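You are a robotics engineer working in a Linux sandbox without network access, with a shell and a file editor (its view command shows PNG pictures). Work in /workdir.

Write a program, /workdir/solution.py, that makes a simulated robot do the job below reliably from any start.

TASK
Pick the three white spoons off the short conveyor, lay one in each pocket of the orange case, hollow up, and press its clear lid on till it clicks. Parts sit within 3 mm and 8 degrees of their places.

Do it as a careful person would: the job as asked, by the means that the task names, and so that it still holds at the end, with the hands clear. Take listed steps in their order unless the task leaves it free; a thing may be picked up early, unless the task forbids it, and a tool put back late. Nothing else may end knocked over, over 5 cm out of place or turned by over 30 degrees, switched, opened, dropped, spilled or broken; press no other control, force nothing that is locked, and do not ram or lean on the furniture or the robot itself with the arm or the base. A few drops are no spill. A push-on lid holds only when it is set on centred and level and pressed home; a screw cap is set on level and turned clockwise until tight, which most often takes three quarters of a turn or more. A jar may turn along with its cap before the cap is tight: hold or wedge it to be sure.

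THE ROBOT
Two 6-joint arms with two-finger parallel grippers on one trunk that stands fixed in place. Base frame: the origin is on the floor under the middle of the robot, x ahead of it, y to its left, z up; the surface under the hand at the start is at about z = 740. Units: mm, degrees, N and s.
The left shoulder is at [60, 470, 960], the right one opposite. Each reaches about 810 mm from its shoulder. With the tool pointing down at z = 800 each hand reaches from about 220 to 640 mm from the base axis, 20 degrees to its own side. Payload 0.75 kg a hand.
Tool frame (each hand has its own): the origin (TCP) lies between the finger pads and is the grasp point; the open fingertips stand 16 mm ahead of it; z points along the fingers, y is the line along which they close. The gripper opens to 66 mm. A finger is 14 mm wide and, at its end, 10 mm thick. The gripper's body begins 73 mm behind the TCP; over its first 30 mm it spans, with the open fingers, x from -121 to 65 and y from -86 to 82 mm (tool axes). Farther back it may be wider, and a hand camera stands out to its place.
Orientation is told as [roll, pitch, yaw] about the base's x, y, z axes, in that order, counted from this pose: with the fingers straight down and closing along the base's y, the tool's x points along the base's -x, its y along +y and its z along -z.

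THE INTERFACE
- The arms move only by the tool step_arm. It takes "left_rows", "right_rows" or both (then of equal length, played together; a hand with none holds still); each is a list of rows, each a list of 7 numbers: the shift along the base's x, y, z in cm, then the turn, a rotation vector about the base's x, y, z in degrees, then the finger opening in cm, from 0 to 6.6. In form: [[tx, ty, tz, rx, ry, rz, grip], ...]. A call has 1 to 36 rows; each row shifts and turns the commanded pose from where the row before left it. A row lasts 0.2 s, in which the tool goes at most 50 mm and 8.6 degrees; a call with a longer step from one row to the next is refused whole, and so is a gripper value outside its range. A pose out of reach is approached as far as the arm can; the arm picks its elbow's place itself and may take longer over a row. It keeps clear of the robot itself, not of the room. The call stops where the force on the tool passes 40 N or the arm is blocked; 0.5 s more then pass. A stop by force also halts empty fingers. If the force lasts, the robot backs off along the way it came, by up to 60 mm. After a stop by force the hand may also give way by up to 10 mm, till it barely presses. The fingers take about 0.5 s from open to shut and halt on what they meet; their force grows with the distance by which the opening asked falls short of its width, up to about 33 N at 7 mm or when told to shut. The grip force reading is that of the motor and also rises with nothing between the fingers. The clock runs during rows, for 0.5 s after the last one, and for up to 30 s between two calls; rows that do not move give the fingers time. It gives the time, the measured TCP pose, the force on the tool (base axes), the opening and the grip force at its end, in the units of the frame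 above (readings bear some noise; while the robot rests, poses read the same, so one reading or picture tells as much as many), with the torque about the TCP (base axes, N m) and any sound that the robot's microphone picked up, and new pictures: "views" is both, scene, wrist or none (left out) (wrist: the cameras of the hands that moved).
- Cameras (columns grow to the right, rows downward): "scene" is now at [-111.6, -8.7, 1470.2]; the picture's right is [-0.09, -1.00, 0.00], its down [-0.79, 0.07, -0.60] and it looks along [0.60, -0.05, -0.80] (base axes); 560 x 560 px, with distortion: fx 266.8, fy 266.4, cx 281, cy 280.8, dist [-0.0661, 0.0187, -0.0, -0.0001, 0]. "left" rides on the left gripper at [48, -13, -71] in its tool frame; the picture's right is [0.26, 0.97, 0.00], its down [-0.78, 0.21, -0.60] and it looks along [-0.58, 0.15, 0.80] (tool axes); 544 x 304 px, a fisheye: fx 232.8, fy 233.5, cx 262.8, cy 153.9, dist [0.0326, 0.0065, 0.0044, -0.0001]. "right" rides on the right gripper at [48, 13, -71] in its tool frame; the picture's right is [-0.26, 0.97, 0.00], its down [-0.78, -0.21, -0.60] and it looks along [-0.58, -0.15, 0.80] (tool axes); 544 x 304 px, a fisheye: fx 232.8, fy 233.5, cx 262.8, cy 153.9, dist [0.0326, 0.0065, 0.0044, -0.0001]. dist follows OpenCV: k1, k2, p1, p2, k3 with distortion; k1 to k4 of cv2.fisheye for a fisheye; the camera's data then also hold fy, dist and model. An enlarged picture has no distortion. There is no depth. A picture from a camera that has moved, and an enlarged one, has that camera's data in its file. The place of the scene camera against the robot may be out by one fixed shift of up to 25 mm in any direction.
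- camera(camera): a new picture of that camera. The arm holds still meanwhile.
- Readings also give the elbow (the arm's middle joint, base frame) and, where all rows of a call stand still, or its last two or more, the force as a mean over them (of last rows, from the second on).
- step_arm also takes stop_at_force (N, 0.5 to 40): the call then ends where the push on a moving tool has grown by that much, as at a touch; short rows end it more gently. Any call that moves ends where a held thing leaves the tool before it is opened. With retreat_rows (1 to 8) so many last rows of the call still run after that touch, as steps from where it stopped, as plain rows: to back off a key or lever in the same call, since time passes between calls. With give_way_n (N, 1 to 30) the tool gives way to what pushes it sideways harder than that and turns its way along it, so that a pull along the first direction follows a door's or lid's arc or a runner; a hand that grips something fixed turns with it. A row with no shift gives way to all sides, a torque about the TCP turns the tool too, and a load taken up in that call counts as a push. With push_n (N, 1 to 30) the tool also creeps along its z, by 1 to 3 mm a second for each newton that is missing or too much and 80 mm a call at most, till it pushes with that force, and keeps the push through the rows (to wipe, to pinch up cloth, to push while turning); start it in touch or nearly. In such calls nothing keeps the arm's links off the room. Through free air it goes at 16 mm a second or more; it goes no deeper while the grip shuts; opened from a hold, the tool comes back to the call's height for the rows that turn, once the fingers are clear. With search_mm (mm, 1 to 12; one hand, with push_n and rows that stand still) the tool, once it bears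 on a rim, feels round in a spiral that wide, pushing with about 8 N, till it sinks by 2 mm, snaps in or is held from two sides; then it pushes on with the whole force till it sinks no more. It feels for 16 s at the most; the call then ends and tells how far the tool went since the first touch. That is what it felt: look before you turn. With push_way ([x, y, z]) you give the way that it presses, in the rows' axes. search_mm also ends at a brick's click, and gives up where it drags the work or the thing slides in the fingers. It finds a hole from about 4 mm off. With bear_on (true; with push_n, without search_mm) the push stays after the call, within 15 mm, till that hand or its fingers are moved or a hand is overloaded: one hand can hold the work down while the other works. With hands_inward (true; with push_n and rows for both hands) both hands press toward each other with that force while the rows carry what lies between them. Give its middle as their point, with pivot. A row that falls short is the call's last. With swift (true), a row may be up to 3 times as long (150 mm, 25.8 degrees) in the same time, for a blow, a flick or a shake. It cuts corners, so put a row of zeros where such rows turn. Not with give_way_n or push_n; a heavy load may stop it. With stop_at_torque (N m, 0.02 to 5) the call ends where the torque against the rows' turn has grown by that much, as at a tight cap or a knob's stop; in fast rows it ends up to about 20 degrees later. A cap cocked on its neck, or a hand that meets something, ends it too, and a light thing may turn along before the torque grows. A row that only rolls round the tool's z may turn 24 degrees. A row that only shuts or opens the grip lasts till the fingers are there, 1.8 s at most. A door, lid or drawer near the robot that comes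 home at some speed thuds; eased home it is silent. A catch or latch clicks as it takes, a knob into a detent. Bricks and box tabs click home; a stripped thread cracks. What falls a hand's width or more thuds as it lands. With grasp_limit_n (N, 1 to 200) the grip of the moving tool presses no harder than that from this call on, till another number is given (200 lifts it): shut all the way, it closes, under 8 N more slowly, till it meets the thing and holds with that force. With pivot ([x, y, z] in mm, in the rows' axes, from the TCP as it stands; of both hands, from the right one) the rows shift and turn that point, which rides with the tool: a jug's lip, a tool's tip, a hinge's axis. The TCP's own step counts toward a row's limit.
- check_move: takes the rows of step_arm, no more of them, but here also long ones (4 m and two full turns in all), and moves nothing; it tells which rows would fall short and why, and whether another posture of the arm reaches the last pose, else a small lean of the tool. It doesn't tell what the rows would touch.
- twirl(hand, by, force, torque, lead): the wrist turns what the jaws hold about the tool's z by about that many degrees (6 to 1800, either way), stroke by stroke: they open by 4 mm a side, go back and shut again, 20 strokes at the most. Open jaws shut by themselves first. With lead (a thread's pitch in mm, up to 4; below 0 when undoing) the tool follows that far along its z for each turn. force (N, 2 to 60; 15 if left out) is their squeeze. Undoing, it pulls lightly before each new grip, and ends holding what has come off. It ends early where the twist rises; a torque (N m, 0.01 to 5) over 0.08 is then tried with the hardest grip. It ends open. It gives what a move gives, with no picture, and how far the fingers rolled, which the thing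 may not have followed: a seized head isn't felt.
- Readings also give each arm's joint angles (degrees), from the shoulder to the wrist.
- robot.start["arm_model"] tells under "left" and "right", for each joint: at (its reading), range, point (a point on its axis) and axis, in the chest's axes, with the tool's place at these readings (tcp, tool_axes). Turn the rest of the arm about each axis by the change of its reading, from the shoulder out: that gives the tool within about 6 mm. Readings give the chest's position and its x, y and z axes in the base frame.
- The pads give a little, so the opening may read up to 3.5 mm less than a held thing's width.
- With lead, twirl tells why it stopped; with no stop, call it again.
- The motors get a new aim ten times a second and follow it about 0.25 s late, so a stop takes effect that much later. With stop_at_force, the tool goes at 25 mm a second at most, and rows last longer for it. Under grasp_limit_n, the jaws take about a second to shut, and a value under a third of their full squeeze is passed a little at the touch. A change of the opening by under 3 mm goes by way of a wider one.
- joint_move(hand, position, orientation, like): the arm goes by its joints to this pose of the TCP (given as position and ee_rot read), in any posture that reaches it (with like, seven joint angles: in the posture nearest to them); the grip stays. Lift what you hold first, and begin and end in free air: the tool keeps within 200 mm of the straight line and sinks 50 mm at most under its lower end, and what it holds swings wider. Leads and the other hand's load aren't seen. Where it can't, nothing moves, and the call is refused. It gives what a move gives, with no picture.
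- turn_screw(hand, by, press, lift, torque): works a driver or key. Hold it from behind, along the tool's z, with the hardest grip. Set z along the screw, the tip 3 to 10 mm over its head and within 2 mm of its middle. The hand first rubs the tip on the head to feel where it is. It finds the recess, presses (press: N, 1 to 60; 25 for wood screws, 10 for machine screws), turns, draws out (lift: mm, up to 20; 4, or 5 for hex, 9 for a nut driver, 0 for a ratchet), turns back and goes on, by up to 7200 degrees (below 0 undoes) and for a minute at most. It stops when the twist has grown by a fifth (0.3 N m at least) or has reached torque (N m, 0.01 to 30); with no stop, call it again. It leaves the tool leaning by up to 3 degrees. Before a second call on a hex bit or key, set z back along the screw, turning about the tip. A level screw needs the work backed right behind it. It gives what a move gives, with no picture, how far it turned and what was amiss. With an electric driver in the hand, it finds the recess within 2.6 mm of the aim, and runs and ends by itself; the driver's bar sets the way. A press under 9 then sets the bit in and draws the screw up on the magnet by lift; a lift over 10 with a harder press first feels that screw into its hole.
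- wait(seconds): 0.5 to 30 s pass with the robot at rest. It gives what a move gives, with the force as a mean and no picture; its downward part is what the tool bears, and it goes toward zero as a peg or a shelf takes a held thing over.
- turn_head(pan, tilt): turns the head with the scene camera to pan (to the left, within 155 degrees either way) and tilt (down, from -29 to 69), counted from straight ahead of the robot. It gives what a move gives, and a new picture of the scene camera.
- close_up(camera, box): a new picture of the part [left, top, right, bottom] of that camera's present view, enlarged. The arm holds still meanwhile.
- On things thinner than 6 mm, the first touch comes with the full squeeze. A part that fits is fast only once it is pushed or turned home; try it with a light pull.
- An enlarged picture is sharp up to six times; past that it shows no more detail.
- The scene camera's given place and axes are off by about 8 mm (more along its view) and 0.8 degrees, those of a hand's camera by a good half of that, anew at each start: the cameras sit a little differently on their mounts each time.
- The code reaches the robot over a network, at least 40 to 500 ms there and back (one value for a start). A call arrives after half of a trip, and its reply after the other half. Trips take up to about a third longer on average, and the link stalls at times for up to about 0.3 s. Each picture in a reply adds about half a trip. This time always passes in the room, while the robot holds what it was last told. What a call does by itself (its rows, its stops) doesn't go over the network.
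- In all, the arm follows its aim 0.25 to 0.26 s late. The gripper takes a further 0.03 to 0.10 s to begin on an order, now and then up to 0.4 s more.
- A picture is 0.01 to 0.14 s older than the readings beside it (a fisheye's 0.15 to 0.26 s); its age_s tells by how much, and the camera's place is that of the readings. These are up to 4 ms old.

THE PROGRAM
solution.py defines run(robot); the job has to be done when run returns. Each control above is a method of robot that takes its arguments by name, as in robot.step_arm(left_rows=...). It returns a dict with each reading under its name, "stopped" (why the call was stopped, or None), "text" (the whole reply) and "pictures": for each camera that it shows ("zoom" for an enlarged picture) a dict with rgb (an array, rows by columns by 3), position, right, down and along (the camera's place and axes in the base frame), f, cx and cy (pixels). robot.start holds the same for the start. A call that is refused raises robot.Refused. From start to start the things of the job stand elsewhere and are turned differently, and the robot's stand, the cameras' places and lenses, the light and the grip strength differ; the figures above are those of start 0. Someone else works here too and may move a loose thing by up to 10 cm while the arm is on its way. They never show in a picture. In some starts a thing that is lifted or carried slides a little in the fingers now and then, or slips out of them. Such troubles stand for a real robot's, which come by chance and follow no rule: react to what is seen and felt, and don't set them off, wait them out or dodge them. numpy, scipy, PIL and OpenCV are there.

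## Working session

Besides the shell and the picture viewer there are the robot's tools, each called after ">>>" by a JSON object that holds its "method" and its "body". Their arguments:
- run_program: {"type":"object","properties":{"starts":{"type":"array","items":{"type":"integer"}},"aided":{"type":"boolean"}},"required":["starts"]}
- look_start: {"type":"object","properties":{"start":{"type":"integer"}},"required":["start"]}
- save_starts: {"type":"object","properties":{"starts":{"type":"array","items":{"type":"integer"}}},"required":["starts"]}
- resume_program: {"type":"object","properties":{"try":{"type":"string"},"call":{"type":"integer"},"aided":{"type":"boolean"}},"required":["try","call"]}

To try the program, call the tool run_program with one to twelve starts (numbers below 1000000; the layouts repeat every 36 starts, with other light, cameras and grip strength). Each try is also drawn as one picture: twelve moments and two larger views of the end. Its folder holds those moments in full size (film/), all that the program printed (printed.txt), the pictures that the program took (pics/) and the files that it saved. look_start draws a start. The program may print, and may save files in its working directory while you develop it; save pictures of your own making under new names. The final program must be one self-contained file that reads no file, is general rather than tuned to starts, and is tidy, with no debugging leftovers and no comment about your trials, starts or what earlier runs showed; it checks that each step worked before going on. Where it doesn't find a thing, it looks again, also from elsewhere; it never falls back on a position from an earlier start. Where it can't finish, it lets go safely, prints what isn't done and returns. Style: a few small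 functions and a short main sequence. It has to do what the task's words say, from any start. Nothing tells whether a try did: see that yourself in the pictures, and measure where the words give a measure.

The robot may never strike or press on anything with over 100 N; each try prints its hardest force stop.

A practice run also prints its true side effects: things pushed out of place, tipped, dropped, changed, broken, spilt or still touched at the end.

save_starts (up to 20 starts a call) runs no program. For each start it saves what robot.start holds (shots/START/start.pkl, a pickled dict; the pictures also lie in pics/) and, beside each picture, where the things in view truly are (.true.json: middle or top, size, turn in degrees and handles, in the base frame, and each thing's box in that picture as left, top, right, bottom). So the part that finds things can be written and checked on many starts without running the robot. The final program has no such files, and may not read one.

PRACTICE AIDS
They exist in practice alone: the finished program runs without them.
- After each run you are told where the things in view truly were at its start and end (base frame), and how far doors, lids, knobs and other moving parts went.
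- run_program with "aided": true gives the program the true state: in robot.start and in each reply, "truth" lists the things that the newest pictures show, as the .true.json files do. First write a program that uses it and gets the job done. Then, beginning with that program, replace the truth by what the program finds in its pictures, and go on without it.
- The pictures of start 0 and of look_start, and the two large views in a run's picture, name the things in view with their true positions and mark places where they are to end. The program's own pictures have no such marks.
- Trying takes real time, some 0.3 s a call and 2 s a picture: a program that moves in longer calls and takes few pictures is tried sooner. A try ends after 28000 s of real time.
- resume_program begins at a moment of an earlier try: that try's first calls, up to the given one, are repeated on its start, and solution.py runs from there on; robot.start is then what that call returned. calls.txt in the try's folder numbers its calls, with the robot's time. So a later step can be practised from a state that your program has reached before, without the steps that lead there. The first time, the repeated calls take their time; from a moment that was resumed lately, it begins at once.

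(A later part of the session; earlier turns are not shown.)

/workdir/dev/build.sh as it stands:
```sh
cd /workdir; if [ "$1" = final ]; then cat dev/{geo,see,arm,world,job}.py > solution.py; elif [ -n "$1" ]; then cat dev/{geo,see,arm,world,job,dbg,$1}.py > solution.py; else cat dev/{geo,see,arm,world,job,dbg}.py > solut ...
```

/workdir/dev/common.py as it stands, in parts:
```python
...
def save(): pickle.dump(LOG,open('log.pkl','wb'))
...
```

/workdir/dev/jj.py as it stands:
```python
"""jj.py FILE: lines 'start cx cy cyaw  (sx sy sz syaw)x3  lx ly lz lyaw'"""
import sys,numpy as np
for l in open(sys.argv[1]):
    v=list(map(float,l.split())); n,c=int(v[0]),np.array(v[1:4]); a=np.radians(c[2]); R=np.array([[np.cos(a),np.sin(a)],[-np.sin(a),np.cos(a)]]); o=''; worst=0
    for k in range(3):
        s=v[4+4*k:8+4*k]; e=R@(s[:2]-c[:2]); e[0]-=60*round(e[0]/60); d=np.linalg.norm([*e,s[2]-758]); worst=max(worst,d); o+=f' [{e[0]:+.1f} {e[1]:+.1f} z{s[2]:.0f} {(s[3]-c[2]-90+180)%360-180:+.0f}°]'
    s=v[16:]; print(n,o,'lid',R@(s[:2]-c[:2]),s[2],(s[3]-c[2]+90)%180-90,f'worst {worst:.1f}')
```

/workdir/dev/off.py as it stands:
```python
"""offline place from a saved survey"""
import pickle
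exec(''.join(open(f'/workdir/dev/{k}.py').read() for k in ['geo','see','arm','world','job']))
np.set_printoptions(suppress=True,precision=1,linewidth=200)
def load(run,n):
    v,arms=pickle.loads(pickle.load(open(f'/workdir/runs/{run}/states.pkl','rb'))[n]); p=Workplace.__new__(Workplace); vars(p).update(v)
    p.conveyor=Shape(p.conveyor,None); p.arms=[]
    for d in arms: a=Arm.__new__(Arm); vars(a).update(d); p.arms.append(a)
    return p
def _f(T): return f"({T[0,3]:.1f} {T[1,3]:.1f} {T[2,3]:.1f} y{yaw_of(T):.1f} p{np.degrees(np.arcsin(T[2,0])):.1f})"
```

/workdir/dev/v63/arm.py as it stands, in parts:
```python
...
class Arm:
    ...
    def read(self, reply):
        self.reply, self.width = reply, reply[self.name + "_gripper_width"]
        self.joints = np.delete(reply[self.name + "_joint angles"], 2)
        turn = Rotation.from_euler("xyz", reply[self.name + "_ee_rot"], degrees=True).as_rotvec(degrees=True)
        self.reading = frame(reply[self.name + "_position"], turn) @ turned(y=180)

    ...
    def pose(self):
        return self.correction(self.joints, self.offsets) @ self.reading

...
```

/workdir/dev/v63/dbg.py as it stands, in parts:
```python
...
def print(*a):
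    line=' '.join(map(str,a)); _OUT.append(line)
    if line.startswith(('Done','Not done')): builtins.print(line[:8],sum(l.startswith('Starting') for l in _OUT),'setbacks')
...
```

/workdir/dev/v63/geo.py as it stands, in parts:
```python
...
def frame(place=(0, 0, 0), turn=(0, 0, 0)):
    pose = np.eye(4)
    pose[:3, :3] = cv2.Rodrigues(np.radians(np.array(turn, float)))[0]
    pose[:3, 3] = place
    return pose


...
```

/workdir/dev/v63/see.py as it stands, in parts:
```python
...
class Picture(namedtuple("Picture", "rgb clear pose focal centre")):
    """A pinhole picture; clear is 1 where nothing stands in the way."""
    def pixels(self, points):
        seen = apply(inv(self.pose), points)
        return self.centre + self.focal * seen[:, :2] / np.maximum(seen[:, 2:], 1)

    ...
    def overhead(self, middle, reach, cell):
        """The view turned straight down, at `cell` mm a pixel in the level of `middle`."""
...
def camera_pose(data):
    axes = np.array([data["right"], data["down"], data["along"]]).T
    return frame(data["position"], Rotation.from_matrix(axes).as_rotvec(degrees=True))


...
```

```bash
cd /workdir; grep -vE "settle|held|spoon case \(" runs/064_start162/dbg.txt | cut -c1-230; echo;  grep -vE "settle|held|spoon case \(" runs/064_start159/dbg.txt | cut -c1-200
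```

```text
calibrated 39 [array([ 0.3, -0.2,  0.3, -1.3, -1. ,  1.5]), array([ 0.4, -0.4, -0. ,  0.4, -1.7,  3.4])] [array([ 0.1,  4.3, -3.8, -0.4,  0. ,  0.1]), array([ 2. , -0.8, -4.5, -0.4,  0.1,  0.3])]
survey 42 97.5 case (404.0 25.4 740.1 y-78.3 r0.2 p-0.1) lid (376.5 -220.2 740.0 y88.1 r-0.0 p-0.0) [(553, -125, 811, 149), (544, -38, 810, -71), (539, 144, 810, 173)] set() tilts []
    slid 49 right (408.7 -4.4 773.2 y11.5 r-0.1 p10.2) [-19.4  -4.   -0.1] 0.0
survey 55 161.0 case (398.2 23.0 740.1 y-81.0 r0.1 p-0.1) lid (376.4 -220.2 740.0 y88.1 r-0.0 p-0.0) [(554, -125, 810, 150), (544, -38, 810, -71), (539, 144, 810, 173)] set() tilts []
plan 55 spoon left cost 0.1 from (539.3 143.9 810.0 y173.0 r0.0 p0.0) lean -0 roll 0 to (422.9 200.0 740.0 y-90.0 r0.0 p0.0) 5
    57 long spoon (544.3 145.4 810.0 y172.5 r0.0 p0.0) d [ 5.   1.5  0.  -0.5] 0.80 true [541.0, 143.0, 814.0] y172.0 t0
    59 long spoon (544.3 145.3 809.8 y172.5 r-0.5 p1.3) d [-0.1 -0.2 -0.1 -0. ] 0.81 true [541.0, 143.0, 814.0] y172.0 t0
    gripped 65 32.9 7.8
survey 72 213.7 case (398.2 23.0 740.1 y-81.0 r0.1 p-0.1) lid (376.5 -220.2 740.0 y88.1 r-0.0 p-0.0) [(553, -125, 811, 149), (529, 150, 810, 155), (544, -38, 810, -71)] set() tilts []
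plan 72 spoon left cost 0.2 from (529.1 150.1 809.9 y154.8 r0.0 p0.0) lean -0 roll 0 to (422.9 190.0 740.0 y90.0 r0.0 p0.0) 2
    74 long spoon (533.7 151.6 809.8 y153.4 r0.0 p0.0) d [ 4.6  1.5 -0.1 -1.4] 0.79 true [531.0, 149.0, 814.0] y153.0 t0
    76 long spoon (533.7 151.2 809.6 y153.4 r0.1 p1.4) d [ 0.  -0.3 -0.2  0. ] 0.81 true [531.0, 149.0, 814.0] y153.0 t0
    gripped 80 33.1 7.0
survey 91 274.1 case (398.2 23.0 740.1 y-81.0 r0.1 p-0.1) lid (376.5 -220.2 740.0 y88.2 r-0.0 p-0.0) [(554, -125, 810, 150), (418, 190, 740, 89), (544, -38, 810, -71)] set() tilts []
    REHEARSED push 96 rail 475 true [480.0, 174.0, 744.0] y26.0 t0
survey 101 330.5 case (398.2 23.0 740.1 y-81.0 r0.1 p-0.1) lid (376.4 -220.2 740.0 y88.2 r-0.0 p-0.0) [(554, -125, 810, 150), (544, -38, 810, -71), (481, 175, 740, 26)] set() tilts []
plan 101 spoon right cost 2.4 from (554.0 -125.3 810.0 y150.0 r0.0 p0.0) lean 20 roll 0 to (533.9 -170.0 810.0 y135.0 r0.0 p0.0) None
    103 long spoon (559.5 -128.3 810.2 y149.3 r0.0 p0.0) d [ 5.5 -3.   0.3 -0.7] 0.77 true [556.0, -132.0, 814.0] y149.0 t0
    105 long spoon (559.9 -128.4 810.4 y149.2 r-0.9 p-0.4) d [ 0.4 -0.1  0.1 -0.1] 0.74 true [556.0, -132.0, 814.0] y149.0 t0
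    gripped 107 32.8 7.9
survey 117 389.0 case (398.2 23.0 740.1 y-80.9 r0.1 p-0.1) lid (376.5 -220.2 740.0 y88.1 r-0.0 p-0.0) [(544, -38, 810, -71), (529, -167, 810, 133), (481, 175, 740, 26)] set() tilts []
plan 117 spoon right cost 0.3 from (528.7 -167.4 809.9 y133.1 r0.0 p0.0) lean 10 roll 0 to (407.6 -36.2 754.0 y9.1 r0.1 p0.1) 2
    119 long spoon (533.8 -170.6 811.1 y132.4 r0.0 p0.0) d [ 5.2 -3.2  1.2 -0.8] 0.79 true [529.0, -175.0, 814.0] y132.0 t0
    121 long spoon (533.6 -170.7 811.0 y132.2 r0.4 p1.1) d [-0.2 -0.1 -0.1 -0.1] 0.80 true [529.0, -175.0, 814.0] y132.0 t0
    gripped 124 32.8 7.7
    seated 138 True [ 0.3  0.7 -0.2  0.7 -1.   0.6] 0.80 135 (array([-0.3,  0.3,  0. ]), 758.0, 0)
survey 144 463.7 case (398.2 23.0 740.1 y-81.0 r0.1 p-0.1) lid (376.5 -220.2 740.0 y88.2 r-0.0 p-0.0) [(544, -38, 810, -71), (481, 175, 740, 26)] {2} tilts []
survey 147 463.7 case (398.2 23.0 740.1 y-81.0 r0.1 p-0.1) lid (376.5 -220.3 740.0 y88.2 r-0.0 p-0.0) [(544, -38, 810, -71), (481, 175, 740, 26)] {2} tilts []
    150 long spoon (549.4 -39.7 809.8 y-72.0 r0.0 p0.0) d [ 5.8 -1.8 -0.1 -1.3] 0.85 true [545.0, -42.0, 814.0] y-72.0 t0
    slid 155 right (576.4 -40.4 829.1 y-1.3 r0.0 p40.0) [-48.   0.   0.] 0.0
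survey 161 553.1 case (398.2 23.0 740.0 y-81.0 r0.1 p-0.1) lid (376.4 -220.2 740.0 y88.1 r-0.0 p-0.0) [(510, -33, 810, -94), (481, 175, 740, 26)] {2} tilts []
survey 164 553.1 case (398.2 23.0 740.1 y-80.9 r0.1 p-0.1) lid (376.4 -220.2 740.0 y88.2 r-0.0 p-0.0) [(510, -33, 810, -94), (481, 175, 740, 26)] {2} tilts []
plan 164 spoon right cost 2.7 from (510.0 -33.0 809.9 y-94.4 r0.0 p-0.0) lean 20 roll 0 to (509.9 -170.0 810.0 y-90.0 r0.0 p0.0) None
    166 long spoon (513.7 -33.1 810.2 y-98.3 r0.0 p-0.0) d [ 3.8 -0.1  0.3 -3.9] 0.76 true [510.0, -37.0, 814.0] y-99.0 t0
    168 long spoon (513.9 -33.4 810.6 y-98.2 r-0.9 p-0.0) d [ 0.1 -0.3  0.4  0.1] 0.80 true [510.0, -37.0, 814.0] y-99.0 t0
    gripped 172 32.9 7.6
survey 183 636.3 case (398.2 23.1 740.1 y-81.0 r0.1 p-0.1) lid (376.5 -220.2 740.0 y88.1 r-0.0 p-0.0) [(506, -167, 810, -91), (481, 175, 740, 26)] {2} tilts []
survey 186 636.3 case (398.2 23.0 740.1 y-81.0 r0.1 p-0.1) lid (376.5 -220.2 740.0 y88.2 r-0.0 p-0.0) [(506, -167, 810, -91), (481, 175, 740, 26)] {2} tilts []
plan 186 spoon right cost 0.6 from (505.5 -166.9 809.8 y-90.9 r0.0 p-0.0) lean 10 roll 0 to (398.2 23.0 754.1 y9.0 r0.1 p0.1) 1
    188 long spoon (509.9 -170.0 810.4 y-91.0 r0.0 p-0.0) d [ 4.4 -3.1  0.5 -0.1] 0.71 true [505.0, -174.0, 814.0] y-91.0 t0
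    190 long spoon (509.9 -169.8 810.5 y-90.9 r0.7 p0.4) d [-0.   0.2  0.2  0.1] 0.80 true [505.0, -174.0, 814.0] y-91.0 t0
    gripped 196 33.0 7.5
    seated 209 True [-0.2 -1.   0.2  0.2 -1.2 -0.1] 0.76 136 (array([-0.3, -2. ,  0. ]), 758.0, 0)
survey 215 730.6 case (398.1 22.9 740.0 y-80.9 r0.1 p-0.1) lid (376.5 -220.2 740.0 y88.2 r-0.0 p-0.0) [(481, 175, 740, 26)] {1, 2} tilts []
    218 FAILED spot long spoon expected (481.0 174.8 739.9 y25.7 r0.0 p0.0) last (472.6 166.5 739.9 y52.2 r0.1 p-0.4) 0.09 true [480.0, 174.0, 744.0] y26.0 t0
    slid 223 left (463.2 168.3 765.9 y-0.0 r0.0 p20.0) [-108.    0.    0.] 3.5
survey 229 796.2 case (398.0 22.9 740.0 y-80.9 r0.1 p-0.1) lid (376.5 -220.2 740.0 y88.2 r-0.0 p-0.0) [(386, 172, 740, 23)] {1, 2} tilts []
plan 229 spoon left cost -0.2 from (385.5 172.3 739.9 y22.7 r0.0 p0.0) lean 10 roll 0 to (388.6 82.2 754.1 y9.1 r0.1 p0.1) 0
    231 long spoon (385.5 175.0 739.9 y22.6 r0.0 p0.0) d [ 0.   2.6 -0.  -0.1] 0.76 true [383.0, 172.0, 744.0] y22.0 t0
    233 long spoon (385.7 174.3 739.4 y22.6 r-0.3 p1.2) d [ 0.1 -0.7 -0.5  0. ] 0.77 true [383.0, 172.0, 744.0] y22.0 t0
    gripped 235 33.0 7.4
    seated 246 True [-0.6  0.3  0.3 -0.3 -0.8 -0.1] 0.76 142 (array([-0.6, -0.2, -1. ]), 758.0, 0)
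survey 252 860.6 case (397.9 23.0 740.0 y-80.8 r0.1 p-0.1) lid (376.4 -220.2 740.0 y88.1 r-0.0 p-0.0) [] {0, 1, 2} tilts []
    seated 256 True [-0.8  0.1  0.   1.1  0.5 -0.6] 0.76 213 (array([-0.6, -0.2, -1. ]), 758.0, 0)
    seated 256 True [-0.1 -0.9 -0.   1.2  0.2 -0. ] 0.88 194 (array([-1.3, -1.8,  0. ]), 758.0, 0)
    seated 256 True [ 0.5  0.6  0.1 -1.4  0.1  0.9] 0.85 192 (array([-0.3,  0.3,  0. ]), 758.0, 0)
plan 256 lid right cost 0.3 from (376.4 -220.2 740.0 y88.1 r-0.0 p-0.0) lean 10 roll 0 to (397.8 22.9 755.0 y99.2 r-0.1 p0.1) 1
    258 case lid (376.0 -223.3 741.4 y87.8 r0.0 p0.0) d [-0.5 -3.   1.5 -0.3] 0.86 true [371.0, -226.0, 757.0] y-92.0 t0
    260 case lid (376.3 -224.2 740.2 y87.5 r0.2 p0.0) d [ 0.4 -0.9 -1.3 -0.2] 0.89 true [371.0, -226.0, 757.0] y-92.0 t0
    gripped 262 15.1 21.2
survey 269 922.7 case (397.9 23.0 740.1 y-80.8 r0.1 p-0.1) lid (373.7 -221.2 740.0 y88.9 r-0.0 p-0.0) [] {0, 1, 2} tilts []
    seated 273 True [-0.8  0.1  0.1  1.3  0.2 -0.9] 0.77 212 (array([-0.6, -0.2, -1. ]), 758.0, 0)
    seated 273 True [-0.2 -0.9  0.   1.1 -0.2 -0.1] 0.84 193 (array([-1.3, -1.8,  0. ]), 758.0, 0)
    seated 273 True [ 0.5  0.6  0.  -1.2  0.4  0.7] 0.84 191 (array([-0.3,  0.3,  0. ]), 758.0, 0)
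plan 273 lid right cost 0.7 from (373.7 -221.2 740.0 y88.9 r-0.0 p-0.0) lean 10 roll 0 to (397.8 22.9 755.1 y99.2 r-0.1 p0.1) 1
    275 case lid (373.3 -224.2 741.4 y88.3 r0.0 p0.0) d [-0.4 -3.   1.4 -0.6] 0.87 true [369.0, -227.0, 757.0] y-92.0 t0
    277 case lid (373.6 -225.3 740.1 y88.1 r0.1 p0.1) d [ 0.4 -1.1 -1.3 -0.2] 0.89 true [369.0, -227.0, 757.0] y-92.0 t0
    gripped 280 15.4 21.8
    hooked 293 [1. 1.] [-3.2  4.9  1.2  0.5  0.1  0.2] [9.6, 10.1, -1.0] true [391.0, 26.0, 750.0] y-81.0 t0 lid [ 0.  0. 23.] 0.0 t0
  # 294 991.3  snap
    pressed 295 True [[9.6, 10.1, -1.0], [7.5, 4.8, 15.5]] [1.4, 2.6, -2.0] true [392.0, 27.0, 752.0] y-81.0 t0 lid [-1.  0. 20.] 0.0 t0
survey 301 1003.3 case (393.6 28.6 739.9 y-81.0 r-0.1 p0.0) lid (393.2 28.3 754.9 y-84.0 r-0.1 p0.0) [] {0, 1, 2} tilts []
Done: the three white spoons are in the case and its lid has clicked on.

calibrated 39 [array([ 0.4, -0.3,  0. , -0.2, -0.7, -0.6]), array([-0.5, -0.2,  0.4,  1. , -0.2,  0.3])] [array([-0.9,  2.2, -3.3, -0.3,  0.5,  0.1]), array([ 2.4,  3.6, -1.3, -0.3, -0.6,  0.1])]
survey 42 107.7 case (336.4 67.7 740.0 y-89.1 r0.0 p0.1) lid (336.1 -162.1 740.0 y91.1 r-0.0 p-0.0) [(478, 185, 810, -3), (484, -20, 810, 164), (506, -111, 810, 94)] set() tilts []
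plan 42 spoon left cost -0.3 from (478.2 185.1 809.9 y-3.5 r0.0 p0.0) lean 10 roll 0 to (335.5 127.7 754.0 y0.9 r-0.1 p0.0) 0
    45 long spoon (482.2 184.6 809.9 y-3.5 r0.0 p0.0) d [ 4.  -0.5  0.   0. ] 0.76 true [482.0, 186.0, 814.0] y-4.0 t0
    47 long spoon (482.3 184.6 810.2 y-3.5 r-0.3 p1.0) d [ 0.1 -0.   0.3 -0. ] 0.81 true [482.0, 186.0, 814.0] y-4.0 t0
    gripped 51 33.0 8.1
    seated 66 True [-0.7 -0.2 -0.1  0.1 -0.8  0. ] 0.79 140 (array([ 0.,  0., -0.]), 758.0, 0)
survey 72 191.0 case (336.4 67.8 740.0 y-89.1 r0.0 p0.1) lid (336.1 -162.2 740.0 y91.3 r-0.0 p-0.0) [(484, -20, 810, 164), (506, -111, 810, 94)] {0} tilts []
plan 72 spoon right cost 0.3 from (506.3 -110.5 809.9 y94.2 r0.0 p0.0) lean 10 roll 0 to (337.3 7.8 754.1 y0.9 r-0.1 p0.0) 1
    74 long spoon (508.4 -115.0 809.5 y93.7 r0.0 p0.0) d [ 2.1 -4.5 -0.4 -0.6] 0.80 true [508.0, -115.0, 814.0] y94.0 t0
    76 long spoon (508.3 -115.1 809.3 y93.7 r0.6 p1.2) d [-0.1 -0.1 -0.3  0.1] 0.81 true [508.0, -115.0, 814.0] y94.0 t0
    gripped 79 33.0 8.7
    seated 90 True [-0.5 -1.2  0.3 -0.2 -0.4 -0.3] 0.66 138 (array([-1.1, -1. , -0. ]), 758.0, 0)
survey 96 265.6 case (336.3 67.7 740.0 y-89.1 r0.0 p0.1) lid (336.1 -162.1 740.0 y91.2 r-0.0 p-0.0) [(484, -20, 810, 164)] {0, 2} tilts []
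plan 96 spoon left cost 2.5 from (484.4 -19.9 810.0 y164.0 r0.0 p0.0) lean 30 roll 0 to (482.7 160.0 810.0 y180.0 r0.0 p0.0) None
    99 long spoon (487.9 -23.0 809.5 y163.8 r0.0 p0.0) d [ 3.5 -3.1 -0.4 -0.1] 0.79 true [487.0, -23.0, 814.0] y164.0 t0
    101 long spoon (488.0 -23.5 809.2 y163.9 r1.0 p0.4) d [ 0.  -0.5 -0.4  0.1] 0.76 true [487.0, -23.0, 814.0] y164.0 t0
    gripped 106 32.9 9.1
survey 117 334.8 case (336.3 67.8 740.0 y-89.2 r0.1 p0.1) lid (336.1 -162.2 740.0 y91.4 r-0.0 p-0.0) [(480, 159, 810, 179)] {0, 2} tilts []
plan 117 spoon left cost 0.1 from (480.1 158.8 809.9 y179.5 r0.0 p0.0) lean -0 roll 0 to (336.3 67.8 754.0 y0.8 r-0.1 p0.1) 0
    119 long spoon (485.4 157.8 810.4 y179.4 r0.0 p0.0) d [ 5.3 -1.   0.5 -0.1] 0.79 true [484.0, 159.0, 814.0] y179.0 t0
    121 long spoon (485.5 157.9 810.6 y179.4 r-0.4 p1.0) d [ 0.1  0.2  0.2 -0.1] 0.78 true [484.0, 159.0, 814.0] y179.0 t0
    gripped 126 33.0 8.3
    seated 140 True [ 0.6 -1.   0.1 -0.6 -0.8 -0. ] 0.79 137 (array([0., 0., 1.]), 758.0, 0)
survey 146 413.3 case (335.9 67.9 740.1 y-89.2 r0.1 p0.0) lid (336.2 -162.2 740.0 y91.3 r-0.0 p-0.0) [] {0, 1, 2} tilts []
    seated 149 True [-0.1 -0.3 -0.1  0.6 -0.6 -0.2] 0.57 208 (array([-1.,  0.,  1.]), 758.0, 0)
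    seated 149 True [ 0.6 -0.8 -0.3  0.8  2.   0. ] 0.87 198 (array([0., 0., 1.]), 758.0, 0)
    seated 149 True [-0.7 -0.8 -0.1  0.3  1.3 -0.3] 0.81 205 (array([ 0., -1.,  0.]), 758.0, 0)
plan 149 lid right cost 0.3 from (336.2 -162.2 740.0 y91.3 r-0.0 p-0.0) lean 10 roll 0 to (335.9 67.9 755.1 y90.8 r-0.1 p-0.0) 1
    151 case lid (334.5 -165.1 739.5 y90.3 r0.0 p0.0) d [-1.7 -2.9 -0.5 -1. ] 0.85 true [334.0, -166.0, 757.0] y90.0 t0
    153 case lid (333.3 -165.6 737.9 y90.7 r-0.1 p-0.0) d [-1.2 -0.5 -1.6  0.5] 0.90 true [334.0, -166.0, 757.0] y90.0 t0
    gripped 156 14.8 32.9
    hooked 169 [1. 1.] [-2.3  4.   1.   0.7 -0.  -0.1] [8.6, 9.7, 2.6] true [333.0, 72.0, 750.0] y-90.0 t0 lid [ 0.  0. 22.] 0.0 t1
  # 170 493.6  snap
    pressed 171 True [[8.6, 9.7, 2.6], [3.0, 0.6, 14.2]] [-2.5, -5.3, -0.6] true [333.0, 71.0, 751.0] y-90.0 t0 lid [ 0.  0. 21.] 0.0 t0
survey 177 507.1 case (333.9 72.1 739.8 y-89.3 r-0.4 p0.0) lid (333.4 71.9 754.8 y-91.6 r-0.3 p0.0) [] {0, 1, 2} tilts []
Done: the three white spoons are in the case and its lid has clicked on.
```

```bash
cd /workdir; grep Starting runs/064_start162/dbg.txt; bash dev/build.sh final; awk 'length>120{print FILENAME": "FNR": "length}' solution.py; grep -n "less is allowed" solution.py
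```

```text
Starting the step again: stopped in row 4 (left hand): the held thing left the tool; the commanded pose is now the measured one
Starting the step again: stopped in row 5 (right hand): the held thing left the tool; the commanded pose is now the measured one
1133 solution.py
923:    """Whether a spoon lies down in the pocket, near its middle; less is allowed toward the tip, where it can slide."""
```

```bash
cd /workdir; mkdir -p dev/v65; cp dev/{geo,see,arm,world,job,dbg}.py dev/v65/; cp solution.py dev/v65/solution.py
```

```text
(no output)
```

>>> {"method": "run_program", "body": {"starts": [164,165,166,167,168,169,170,171,172,173]}}

```text
start 164: the program ran to its end; ended at 465 s after 193 calls; force stops 0; side effects: none; picture: runs/065_start164/film.png
truly, at the start (base frame, mm): spoon case middle [323.0, 188.0, 750.0], turned 90.0 degrees; long spoon middle [501.0, 220.0, 814.0], turned 97.0 degrees; long spoon middle [495.0, -16.0, 814.0], turned 160.0 degrees; long spoon middle [482.0, -100.0, 814.0], turned -65.0 degrees; case lid middle [350.0, -210.0, 757.0], turned 108.0 degrees; long scorched spoon middle [500.0, -200.0, 814.0], turned -160.0 degrees; long scorched spoon middle [505.0, 95.0, 814.0], turned 38.0 degrees
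truly, at the end (base frame, mm): spoon case middle [320.0, 192.0, 750.0], turned 90.0 degrees; long spoon middle [320.0, 251.0, 758.0], turned 180.0 degrees; long spoon middle [321.0, 193.0, 758.0], turned 180.0 degrees; long spoon middle [321.0, 131.0, 758.0], turned 180.0 degrees; case lid middle [320.0, 192.0, 771.0], turned 90.0 degrees; door lever middle [672.0, 661.0, 1021.0], turned to -0.0 degrees (shut 0.0, open 40.0); long scorched spoon middle [500.0, -200.0, 814.0], turned -160.0 degrees
truly, parts that move: door lever turns from 0 (shut) to 40 (open) degrees: -0 at the start, -0 to -0 on the way, -0 at the end
Done: the three white spoons are in the case and its lid has clicked on.

start 165: the program ran to its end; ended at 420 s after 181 calls; force stops 0; side effects: none; picture: runs/065_start165/film.png
truly, at the start (base frame, mm): spoon case middle [411.0, 73.0, 750.0], turned -91.0 degrees; long spoon middle [542.0, 193.0, 814.0], turned 46.0 degrees; long spoon middle [547.0, -66.0, 814.0], turned 95.0 degrees; long spoon middle [542.0, -167.0, 814.0], turned 49.0 degrees; case lid middle [394.0, -161.0, 757.0], turned -82.0 degrees; long scorched spoon middle [550.0, -250.0, 814.0], turned -160.0 degrees; long scorched spoon middle [555.0, 45.0, 814.0], turned 38.0 degrees
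truly, at the end (base frame, mm): spoon case middle [409.0, 79.0, 750.0], turned -92.0 degrees; long spoon middle [411.0, 140.0, 758.0], turned -4.0 degrees; long spoon middle [409.0, 78.0, 758.0], turned -3.0 degrees; long spoon middle [406.0, 18.0, 758.0], turned -2.0 degrees; case lid middle [409.0, 79.0, 771.0], turned 88.0 degrees; long scorched spoon middle [550.0, -250.0, 814.0], turned -160.0 degrees; door lever middle [722.0, 612.0, 1021.0], turned to -0.0 degrees (shut 0.0, open 40.0)
truly, parts that move: door lever turns from 0 (shut) to 40 (open) degrees: -0 at the start, -0 to -0 on the way, -0 at the end
Done: the three white spoons are in the case and its lid has clicked on.

start 166: the program ran to its end; ended at 494 s after 192 calls; force stops 0; side effects: none; picture: runs/065_start166/film.png
truly, at the start (base frame, mm): spoon case middle [315.0, 69.0, 750.0], turned -94.0 degrees; long spoon middle [436.0, 198.0, 814.0], turned -32.0 degrees; long spoon middle [447.0, -9.0, 814.0], turned -15.0 degrees; long spoon middle [452.0, -86.0, 814.0], turned -80.0 degrees; case lid middle [282.0, -164.0, 757.0], turned -100.0 degrees; long scorched spoon middle [455.0, 95.0, 814.0], turned 38.0 degrees; long scorched spoon middle [450.0, -200.0, 814.0], turned -160.0 degrees
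truly, at the end (base frame, mm): spoon case middle [302.0, 76.0, 750.0], turned -90.0 degrees; long spoon middle [302.0, 135.0, 758.0], turned 0.0 degrees; long spoon middle [301.0, 78.0, 758.0], turned 1.0 degrees; long spoon middle [301.0, 16.0, 758.0], turned 1.0 degrees; case lid middle [302.0, 76.0, 771.0], turned -90.0 degrees; door lever middle [622.0, 661.0, 1021.0], turned to -0.0 degrees (shut 0.0, open 40.0); long scorched spoon middle [450.0, -200.0, 814.0], turned -160.0 degrees
truly, parts that move: door lever turns from 0 (shut) to 40 (open) degrees: -0 at the start, -0 to -0 on the way, -0 at the end
Starting the step again: a thing is no longer where it was
Starting the step again: stopped in row 8 (right hand): the held thing left the tool; the commanded pose is now the measured one
Done: the three white spoons are in the case and its lid has clicked on.

start 167: the program ran to its end; ended at 546 s after 204 calls; force stops 0; side effects: none; picture: runs/065_start167/film.png
truly, at the start (base frame, mm): spoon case middle [349.0, 217.0, 750.0], turned -90.0 degrees; long spoon middle [497.0, 314.0, 814.0], turned -8.0 degrees; long spoon middle [545.0, 83.0, 814.0], turned 34.0 degrees; long spoon middle [501.0, -10.0, 814.0], turned 25.0 degrees; case lid middle [339.0, -45.0, 757.0], turned -113.0 degrees; long scorched spoon middle [505.0, 195.0, 814.0], turned 38.0 degrees; wipe tray middle [380.0, -995.0, 757.0], turned -90.0 degrees
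truly, at the end (base frame, mm): spoon case middle [347.0, 220.0, 750.0], turned -90.0 degrees; long spoon middle [347.0, 279.0, 758.0], turned 0.0 degrees; long spoon middle [347.0, 158.0, 758.0], turned 0.0 degrees; long spoon middle [346.0, 220.0, 758.0], turned 0.0 degrees; case lid middle [347.0, 220.0, 771.0], turned -90.0 degrees; long scorched spoon middle [505.0, 195.0, 814.0], turned 38.0 degrees; door lever middle [672.0, 762.0, 1021.0], turned to -0.0 degrees (shut 0.0, open 40.0)
truly, parts that move: door lever turns from 0 (shut) to 40 (open) degrees: -0 at the start, -0 to -0 on the way, -0 at the end
Done: the three white spoons are in the case and its lid has clicked on.

start 168: the program ran to its end; ended at 624 s after 245 calls; force stops 0; side effects: none; picture: runs/065_start168/film.png
truly, at the start (base frame, mm): spoon case middle [396.0, 161.0, 750.0], turned -81.0 degrees; long spoon middle [556.0, 227.0, 814.0], turned 158.0 degrees; long spoon middle [527.0, 11.0, 814.0], turned 169.0 degrees; long spoon middle [543.0, -115.0, 814.0], turned 93.0 degrees; case lid middle [405.0, -101.0, 757.0], turned -106.0 degrees; long scorched spoon middle [555.0, 95.0, 814.0], turned 38.0 degrees; long scorched spoon middle [550.0, -200.0, 814.0], turned -160.0 degrees
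truly, at the end (base frame, mm): spoon case middle [390.0, 162.0, 750.0], turned -80.0 degrees; long spoon middle [379.0, 221.0, 758.0], turned 9.0 degrees; long spoon middle [399.0, 104.0, 758.0], turned 10.0 degrees; long spoon middle [390.0, 162.0, 758.0], turned 12.0 degrees; case lid middle [390.0, 162.0, 771.0], turned -80.0 degrees; long scorched spoon middle [550.0, -200.0, 814.0], turned -160.0 degrees; door lever middle [722.0, 661.0, 1021.0], turned to -0.0 degrees (shut 0.0, open 40.0)
truly, parts that move: door lever turns from 0 (shut) to 40 (open) degrees: -0 at the start, -0 to -0 on the way, -0 at the end
Starting the step again: a thing is no longer where it was
Starting the step again: stopped in row 6 (left hand): the held thing left the tool; the commanded pose is now the measured one
Done: the three white spoons are in the case and its lid has clicked on.

start 169: the program ran to its end; ended at 546 s after 218 calls; force stops 0; side effects: none; picture: runs/065_start169/film.png
truly, at the start (base frame, mm): spoon case middle [344.0, 144.0, 750.0], turned 87.0 degrees; long spoon middle [473.0, 246.0, 814.0], turned -164.0 degrees; long spoon middle [489.0, -29.0, 814.0], turned -111.0 degrees; long spoon middle [502.0, -126.0, 814.0], turned -155.0 degrees; case lid middle [329.0, -132.0, 757.0], turned -80.0 degrees; long scorched spoon middle [500.0, -200.0, 814.0], turned -160.0 degrees; long scorched spoon middle [505.0, 95.0, 814.0], turned 38.0 degrees
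truly, at the end (base frame, mm): spoon case middle [341.0, 148.0, 750.0], turned 87.0 degrees; long spoon middle [344.0, 207.0, 758.0], turned 178.0 degrees; long spoon middle [339.0, 89.0, 758.0], turned 176.0 degrees; long spoon middle [341.0, 148.0, 758.0], turned 177.0 degrees; case lid middle [341.0, 148.0, 771.0], turned -93.0 degrees; door lever middle [672.0, 661.0, 1021.0], turned to -0.0 degrees (shut 0.0, open 40.0); long scorched spoon middle [500.0, -200.0, 814.0], turned -160.0 degrees
truly, parts that move: door lever turns from 0 (shut) to 40 (open) degrees: -0 at the start, -0 to -0 on the way, -0 at the end
Starting the step again: the lid has slid in the fingers
Starting the step again: stopped in row 4 (left hand): the held thing left the tool; the commanded pose is now the measured one
Done: the three white spoons are in the case and its lid has clicked on.

start 170: the program ran to its end; ended at 822 s after 299 calls; force stops 0; side effects: none; picture: runs/065_start170/film.png
truly, at the start (base frame, mm): spoon case middle [336.0, 208.0, 750.0], turned 103.0 degrees; long spoon middle [489.0, 184.0, 814.0], turned 74.0 degrees; long spoon middle [487.0, -54.0, 814.0], turned 147.0 degrees; long spoon middle [483.0, -122.0, 814.0], turned 178.0 degrees; case lid middle [348.0, -37.0, 757.0], turned 74.0 degrees; long scorched spoon middle [500.0, -200.0, 814.0], turned -160.0 degrees; long scorched spoon middle [505.0, 95.0, 814.0], turned 38.0 degrees
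truly, at the end (base frame, mm): spoon case middle [299.0, 210.0, 750.0], turned 90.0 degrees; long spoon middle [301.0, 269.0, 758.0], turned 180.0 degrees; long spoon middle [299.0, 149.0, 758.0], turned 179.0 degrees; long spoon middle [299.0, 209.0, 758.0], turned 179.0 degrees; case lid middle [299.0, 210.0, 771.0], turned 90.0 degrees; door lever middle [672.0, 661.0, 1021.0], turned to -0.0 degrees (shut 0.0, open 40.0); long scorched spoon middle [500.0, -200.0, 814.0], turned -160.0 degrees
truly, parts that move: door lever turns from 0 (shut) to 40 (open) degrees: -0 at the start, -0 to -0 on the way, -0 at the end
Starting the step again: stopped in row 14 (left hand): the held thing left the tool; the commanded pose is now the measured one
Starting the step again: stopped in row 3 (left hand): the held thing left the tool; the commanded pose is now the measured one
Starting the step again: stopped in row 3 (left hand): the held thing left the tool; the commanded pose is now the measured one
Starting the step again: stopped in row 7 (left hand): the held thing left the tool; the commanded pose is now the measured one
Done: the three white spoons are in the case and its lid has clicked on.

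start 171: the program ran to its end; ended at 548 s after 222 calls; force stops 0; side effects: none; picture: runs/065_start171/film.png
truly, at the start (base frame, mm): spoon case middle [343.0, 150.0, 750.0], turned -88.0 degrees; long spoon middle [490.0, 234.0, 814.0], turned 166.0 degrees; long spoon middle [532.0, 39.0, 814.0], turned -119.0 degrees; long spoon middle [482.0, -50.0, 814.0], turned -65.0 degrees; case lid middle [346.0, -144.0, 757.0], turned -119.0 degrees; long scorched spoon middle [500.0, -150.0, 814.0], turned -160.0 degrees; long scorched spoon middle [505.0, 145.0, 814.0], turned 38.0 degrees
truly, at the end (base frame, mm): spoon case middle [339.0, 153.0, 750.0], turned -88.0 degrees; long spoon middle [336.0, 212.0, 758.0], turned 2.0 degrees; long spoon middle [341.0, 93.0, 758.0], turned 2.0 degrees; long spoon middle [339.0, 153.0, 758.0], turned 2.0 degrees; case lid middle [339.0, 153.0, 771.0], turned -88.0 degrees; door lever middle [672.0, 711.0, 1021.0], turned to -0.0 degrees (shut 0.0, open 40.0); long scorched spoon middle [500.0, -150.0, 814.0], turned -160.0 degrees; long scorched spoon middle [505.0, 145.0, 814.0], turned 38.0 degrees
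truly, parts that move: door lever turns from 0 (shut) to 40 (open) degrees: -0 at the start, -0 to -0 on the way, -0 at the end
Starting the step again: the spoon has not gone down into its pocket
Done: the three white spoons are in the case and its lid has clicked on.

start 172: the program ran to its end; ended at 622 s after 270 calls; force stops 0; side effects: none; picture: runs/065_start172/film.png
truly, at the start (base frame, mm): spoon case middle [349.0, 99.0, 750.0], turned -64.0 degrees; long spoon middle [462.0, 233.0, 814.0], turned -116.0 degrees; long spoon middle [497.0, -3.0, 814.0], turned -147.0 degrees; long spoon middle [497.0, -116.0, 814.0], turned 67.0 degrees; case lid middle [347.0, -172.0, 757.0], turned -121.0 degrees; long scorched spoon middle [505.0, 95.0, 814.0], turned 38.0 degrees; long scorched spoon middle [500.0, -200.0, 814.0], turned -160.0 degrees
truly, at the end (base frame, mm): spoon case middle [326.0, 91.0, 750.0], turned -72.0 degrees; long spoon middle [306.0, 148.0, 758.0], turned 17.0 degrees; long spoon middle [344.0, 33.0, 758.0], turned 18.0 degrees; long spoon middle [325.0, 93.0, 758.0], turned 18.0 degrees; case lid middle [326.0, 91.0, 771.0], turned 108.0 degrees; door lever middle [672.0, 662.0, 1021.0], turned to -0.0 degrees (shut 0.0, open 40.0); long scorched spoon middle [500.0, -200.0, 814.0], turned -160.0 degrees
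truly, parts that move: door lever turns from 0 (shut) to 40 (open) degrees: -0 at the start, -0 to -0 on the way, -0 at the end
Starting the step again: the spoon has not gone down into its pocket
Starting the step again: the spoon has not gone down into its pocket
Done: the three white spoons are in the case and its lid has clicked on.

start 173: the program ran to its end; ended at 494 s after 189 calls; force stops 0; side effects: none; picture: runs/065_start173/film.png
truly, at the start (base frame, mm): spoon case middle [332.0, 282.0, 750.0], turned -109.0 degrees; long spoon middle [486.0, 332.0, 814.0], turned -95.0 degrees; long spoon middle [486.0, 85.0, 814.0], turned 44.0 degrees; long spoon middle [466.0, -14.0, 814.0], turned -91.0 degrees; case lid middle [354.0, 49.0, 757.0], turned -70.0 degrees; long scorched spoon middle [500.0, -100.0, 814.0], turned -160.0 degrees; long scorched spoon middle [505.0, 195.0, 814.0], turned 38.0 degrees
truly, at the end (base frame, mm): spoon case middle [330.0, 289.0, 750.0], turned -109.0 degrees; long spoon middle [350.0, 346.0, 758.0], turned -19.0 degrees; long spoon middle [330.0, 289.0, 758.0], turned -19.0 degrees; long spoon middle [310.0, 231.0, 758.0], turned -19.0 degrees; case lid middle [330.0, 289.0, 771.0], turned -109.0 degrees; long scorched spoon middle [505.0, 195.0, 814.0], turned 38.0 degrees; door lever middle [672.0, 761.0, 1021.0], turned to -0.0 degrees (shut 0.0, open 40.0)
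truly, parts that move: door lever turns from 0 (shut) to 40 (open) degrees: -0 at the start, -0 to -0 on the way, -0 at the end
Starting the step again: a thing is no longer where it was
Done: the three white spoons are in the case and its lid has clicked on.
```

```bash
cd /workdir; cat > /tmp/r65.txt <<'E'
164 320 192 90  320 251 758 180  321 193 758 180  321 131 758 180  320 192 771 90
165 409 79 -92  411 140 758 -4  409 78 758 -3  406 18 758 -2  409 79 771 88
166 302 76 -90  302 135 758 0  301 78 758 1  301 16 758 1  302 76 771 -90
167 347 220 -90  347 279 758 0  347 158 758 0  346 220 758 0  347 220 771 -90
168 390 162 -80  379 221 758 9  399 104 758 10  390 162 758 12  390 162 771 -80
169 341 148 87  344 207 758 178  339 89 758 176  341 148 758 177  341 148 771 -93
170 299 210 90  301 269 758 180  299 149 758 179  299 209 758 179  299 210 771 90
171 339 153 -88  336 212 758 2  341 93 758 2  339 153 758 2  339 153 771 -88
172 326 91 -72  306 148 758 17  344 33 758 18  325 93 758 18  326 91 771 108
173 330 289 -109  350 346 758 -19  330 289 758 -19  310 231 758 -19  330 289 771 -109
E
python3 dev/jj.py /tmp/r65.txt
python3 - <<'E'
from PIL import Image,ImageDraw
import glob,json
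W=Image.new('RGB',(2000,1500))
for i,n in enumerate(range(164,174)):
    fs=sorted(glob.glob(f'runs/065_start{n}/pics/*_zoom.png'))
    print(n,fs[-2:],Image.open(fs[-1]).size, Image.open(f'runs/065_start{n}/film.png').size)
E
```

```text
164  [-1.0 +0.0 z758 +0°] [+1.0 -1.0 z758 +0°] [-1.0 -1.0 z758 +0°] lid [0. 0.] 771.0 0.0 worst 1.4
165  [-1.0 -0.1 z758 -2°] [+1.0 +0.0 z758 -1°] [+1.1 -0.9 z758 +0°] lid [0. 0.] 771.0 0.0 worst 1.4
166  [+1.0 +0.0 z758 +0°] [-2.0 -1.0 z758 +1°] [+0.0 -1.0 z758 +1°] lid [0. 0.] 771.0 0.0 worst 2.2
167  [+1.0 +0.0 z758 +0°] [+2.0 -0.0 z758 +0°] [-0.0 -1.0 z758 +0°] lid [0. 0.] 771.0 0.0 worst 2.0
168  [-0.0 -0.6 z758 -1°] [-1.3 -1.2 z758 +0°] [+0.0 +0.0 z758 +2°] lid [0. 0.] 771.0 0.0 worst 1.8
169  [-0.9 +0.1 z758 +1°] [+1.0 -1.1 z758 -1°] [+0.0 +0.0 z758 +0°] lid [0. 0.] 771.0 0.0 worst 1.5
170  [-1.0 -2.0 z758 +0°] [-1.0 -0.0 z758 -1°] [-1.0 -0.0 z758 -1°] lid [0. 0.] 771.0 0.0 worst 2.2
171  [+0.9 -0.9 z758 +0°] [+0.0 -0.1 z758 +0°] [+0.0 +0.0 z758 +0°] lid [0. 0.] 771.0 0.0 worst 1.3
172  [-0.4 -1.4 z758 -1°] [+0.7 -0.8 z758 +0°] [-2.2 -0.3 z758 +0°] lid [0. 0.] 771.0 0.0 worst 2.2
173  [-0.4 +0.4 z758 +0°] [+0.0 +0.0 z758 +0°] [+1.4 -0.0 z758 +0°] lid [0. 0.] 771.0 0.0 worst 1.4
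164 ['runs/065_start164/pics/222_zoom.png', 'runs/065_start164/pics/223_zoom.png'] (560, 560) (1280, 1000)
165 ['runs/065_start165/pics/211_zoom.png', 'runs/065_start165/pics/212_zoom.png'] (560, 560) (1280, 1000)
166 ['runs/065_start166/pics/222_zoom.png', 'runs/065_start166/pics/224_zoom.png'] (544, 544) (1280, 1000)
167 ['runs/065_start167/pics/236_zoom.png', 'runs/065_start167/pics/237_zoom.png'] (560, 560) (1280, 1000)
168 ['runs/065_start168/pics/277_zoom.png', 'runs/065_start168/pics/278_zoom.png'] (560, 560) (1280, 1000)
169 ['runs/065_start169/pics/252_zoom.png', 'runs/065_start169/pics/253_zoom.png'] (560, 560) (1280, 1000)
170 ['runs/065_start170/pics/337_zoom.png', 'runs/065_start170/pics/338_zoom.png'] (560, 560) (1280, 1000)
171 ['runs/065_start171/pics/255_zoom.png', 'runs/065_start171/pics/256_zoom.png'] (560, 560) (1280, 1000)
172 ['runs/065_start172/pics/307_zoom.png', 'runs/065_start172/pics/308_zoom.png'] (560, 560) (1280, 1000)
173 ['runs/065_start173/pics/219_zoom.png', 'runs/065_start173/pics/220_zoom.png'] (560, 560) (1280, 1000)
```

View /workdir/runs/065_start170/film.png

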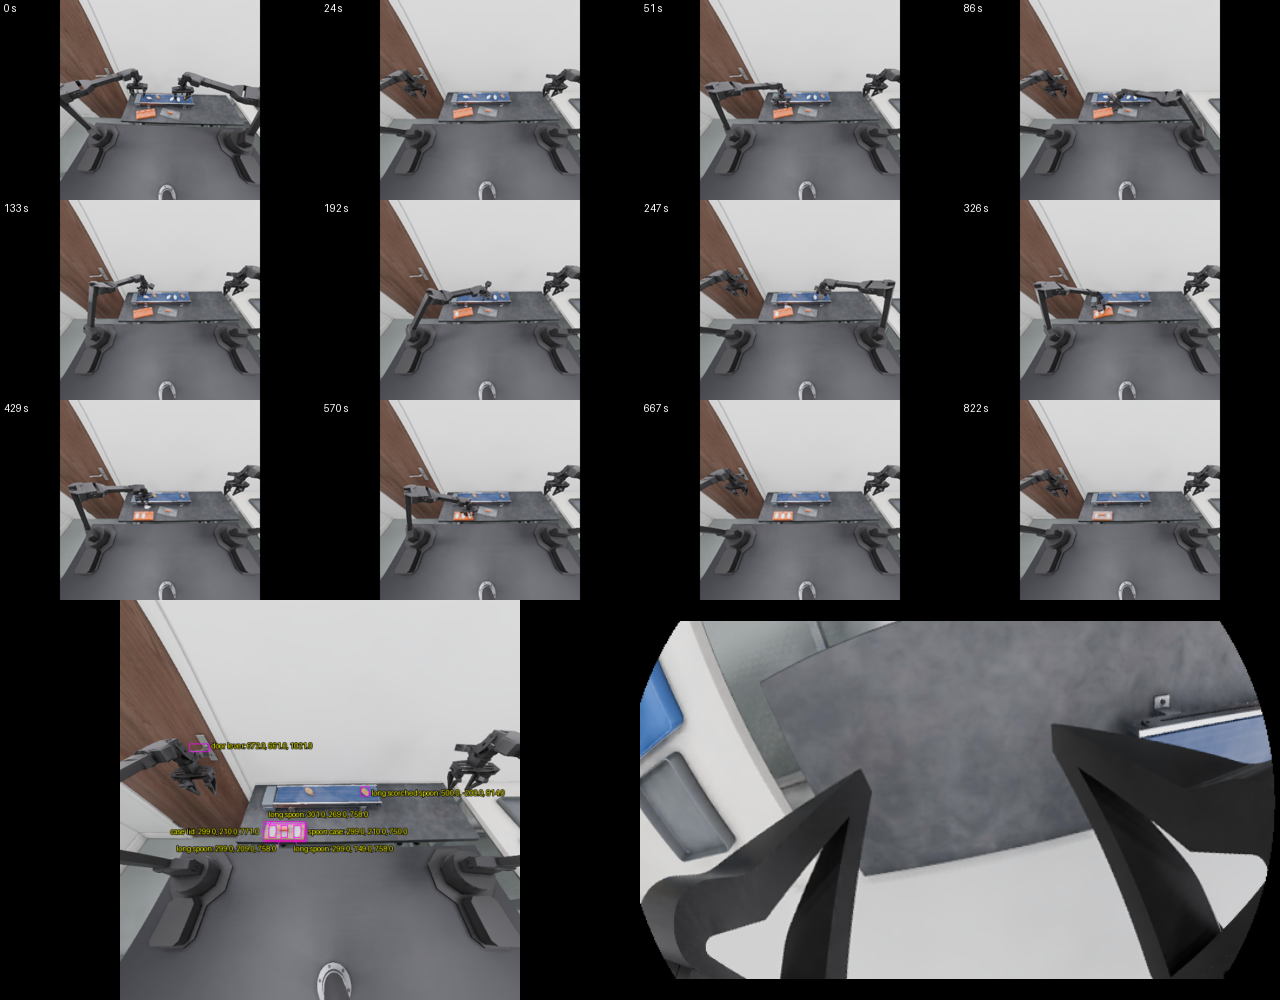

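```bash
cd /workdir/dev; export OMP_NUM_THREADS=1; cat > w4.py <<'E'
"""w4.py RUNPREFIX ENDS: the last look into the pockets and the closed case of each try"""
exec(open("off.py").read())
import json,glob,sys
from PIL import Image,ImageDraw
ends={int(l.split()[0]):list(map(float,l.split()[1:])) for l in open(sys.argv[2])}
tiles=[]
def pic(f):
    data=json.load(open(f)); rgb=np.float32(np.array(Image.open(f[:-4]+'png').convert('RGB')))
    return Picture(rgb,np.ones_like(rgb[...,0]),camera_pose(data),data['f'],np.array([data['cx'],data['cy']]))
def crop(p,c):
    t=p.overhead((*c[:2,3],760),(75,125),.5); return Image.fromarray(np.uint8(np.clip(t.rgb,0,255))).rotate(90,expand=True)
for n,e in ends.items():
    case=frame((e[0],e[1],740),(0,0,e[2])); fs=sorted(glob.glob(f'../runs/{sys.argv[1]}_start{n}/pics/*_zoom.json'))
    ps=[(f,pic(f)) for f in fs[-40:]]
    heads=[p for f,p in ps if p.pose[2,3]>1300]
    end=min(heads[-2:],key=lambda p:norm(p.pixels(case[None,:3,3])[0]-280))
    k=max(i for i in range(3,len(ps)) if all(ps[i-j][1].pose[2,3]>1300 for j in (1,2,3)) and ps[i][1].pose[2,3]<1300)
    a,b=crop(ps[k][1],case),crop(end,case); t=Image.new('RGB',(500,600)); t.paste(a,(0,0)); t.paste(b,(0,300)); ImageDraw.Draw(t).text((4,4),f'{n} {ps[k][0][-13:-10]}',fill='yellow'); tiles.append(t)
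W=Image.new('RGB',(2000,600*((len(tiles)+3)//4)))
for i,t in enumerate(tiles): W.paste(t,(i%4*500,i//4*600))
W.save('/tmp/ends.png')
E
python3 w4.py 065 /tmp/r65.txt
```

```text
(no output)
```

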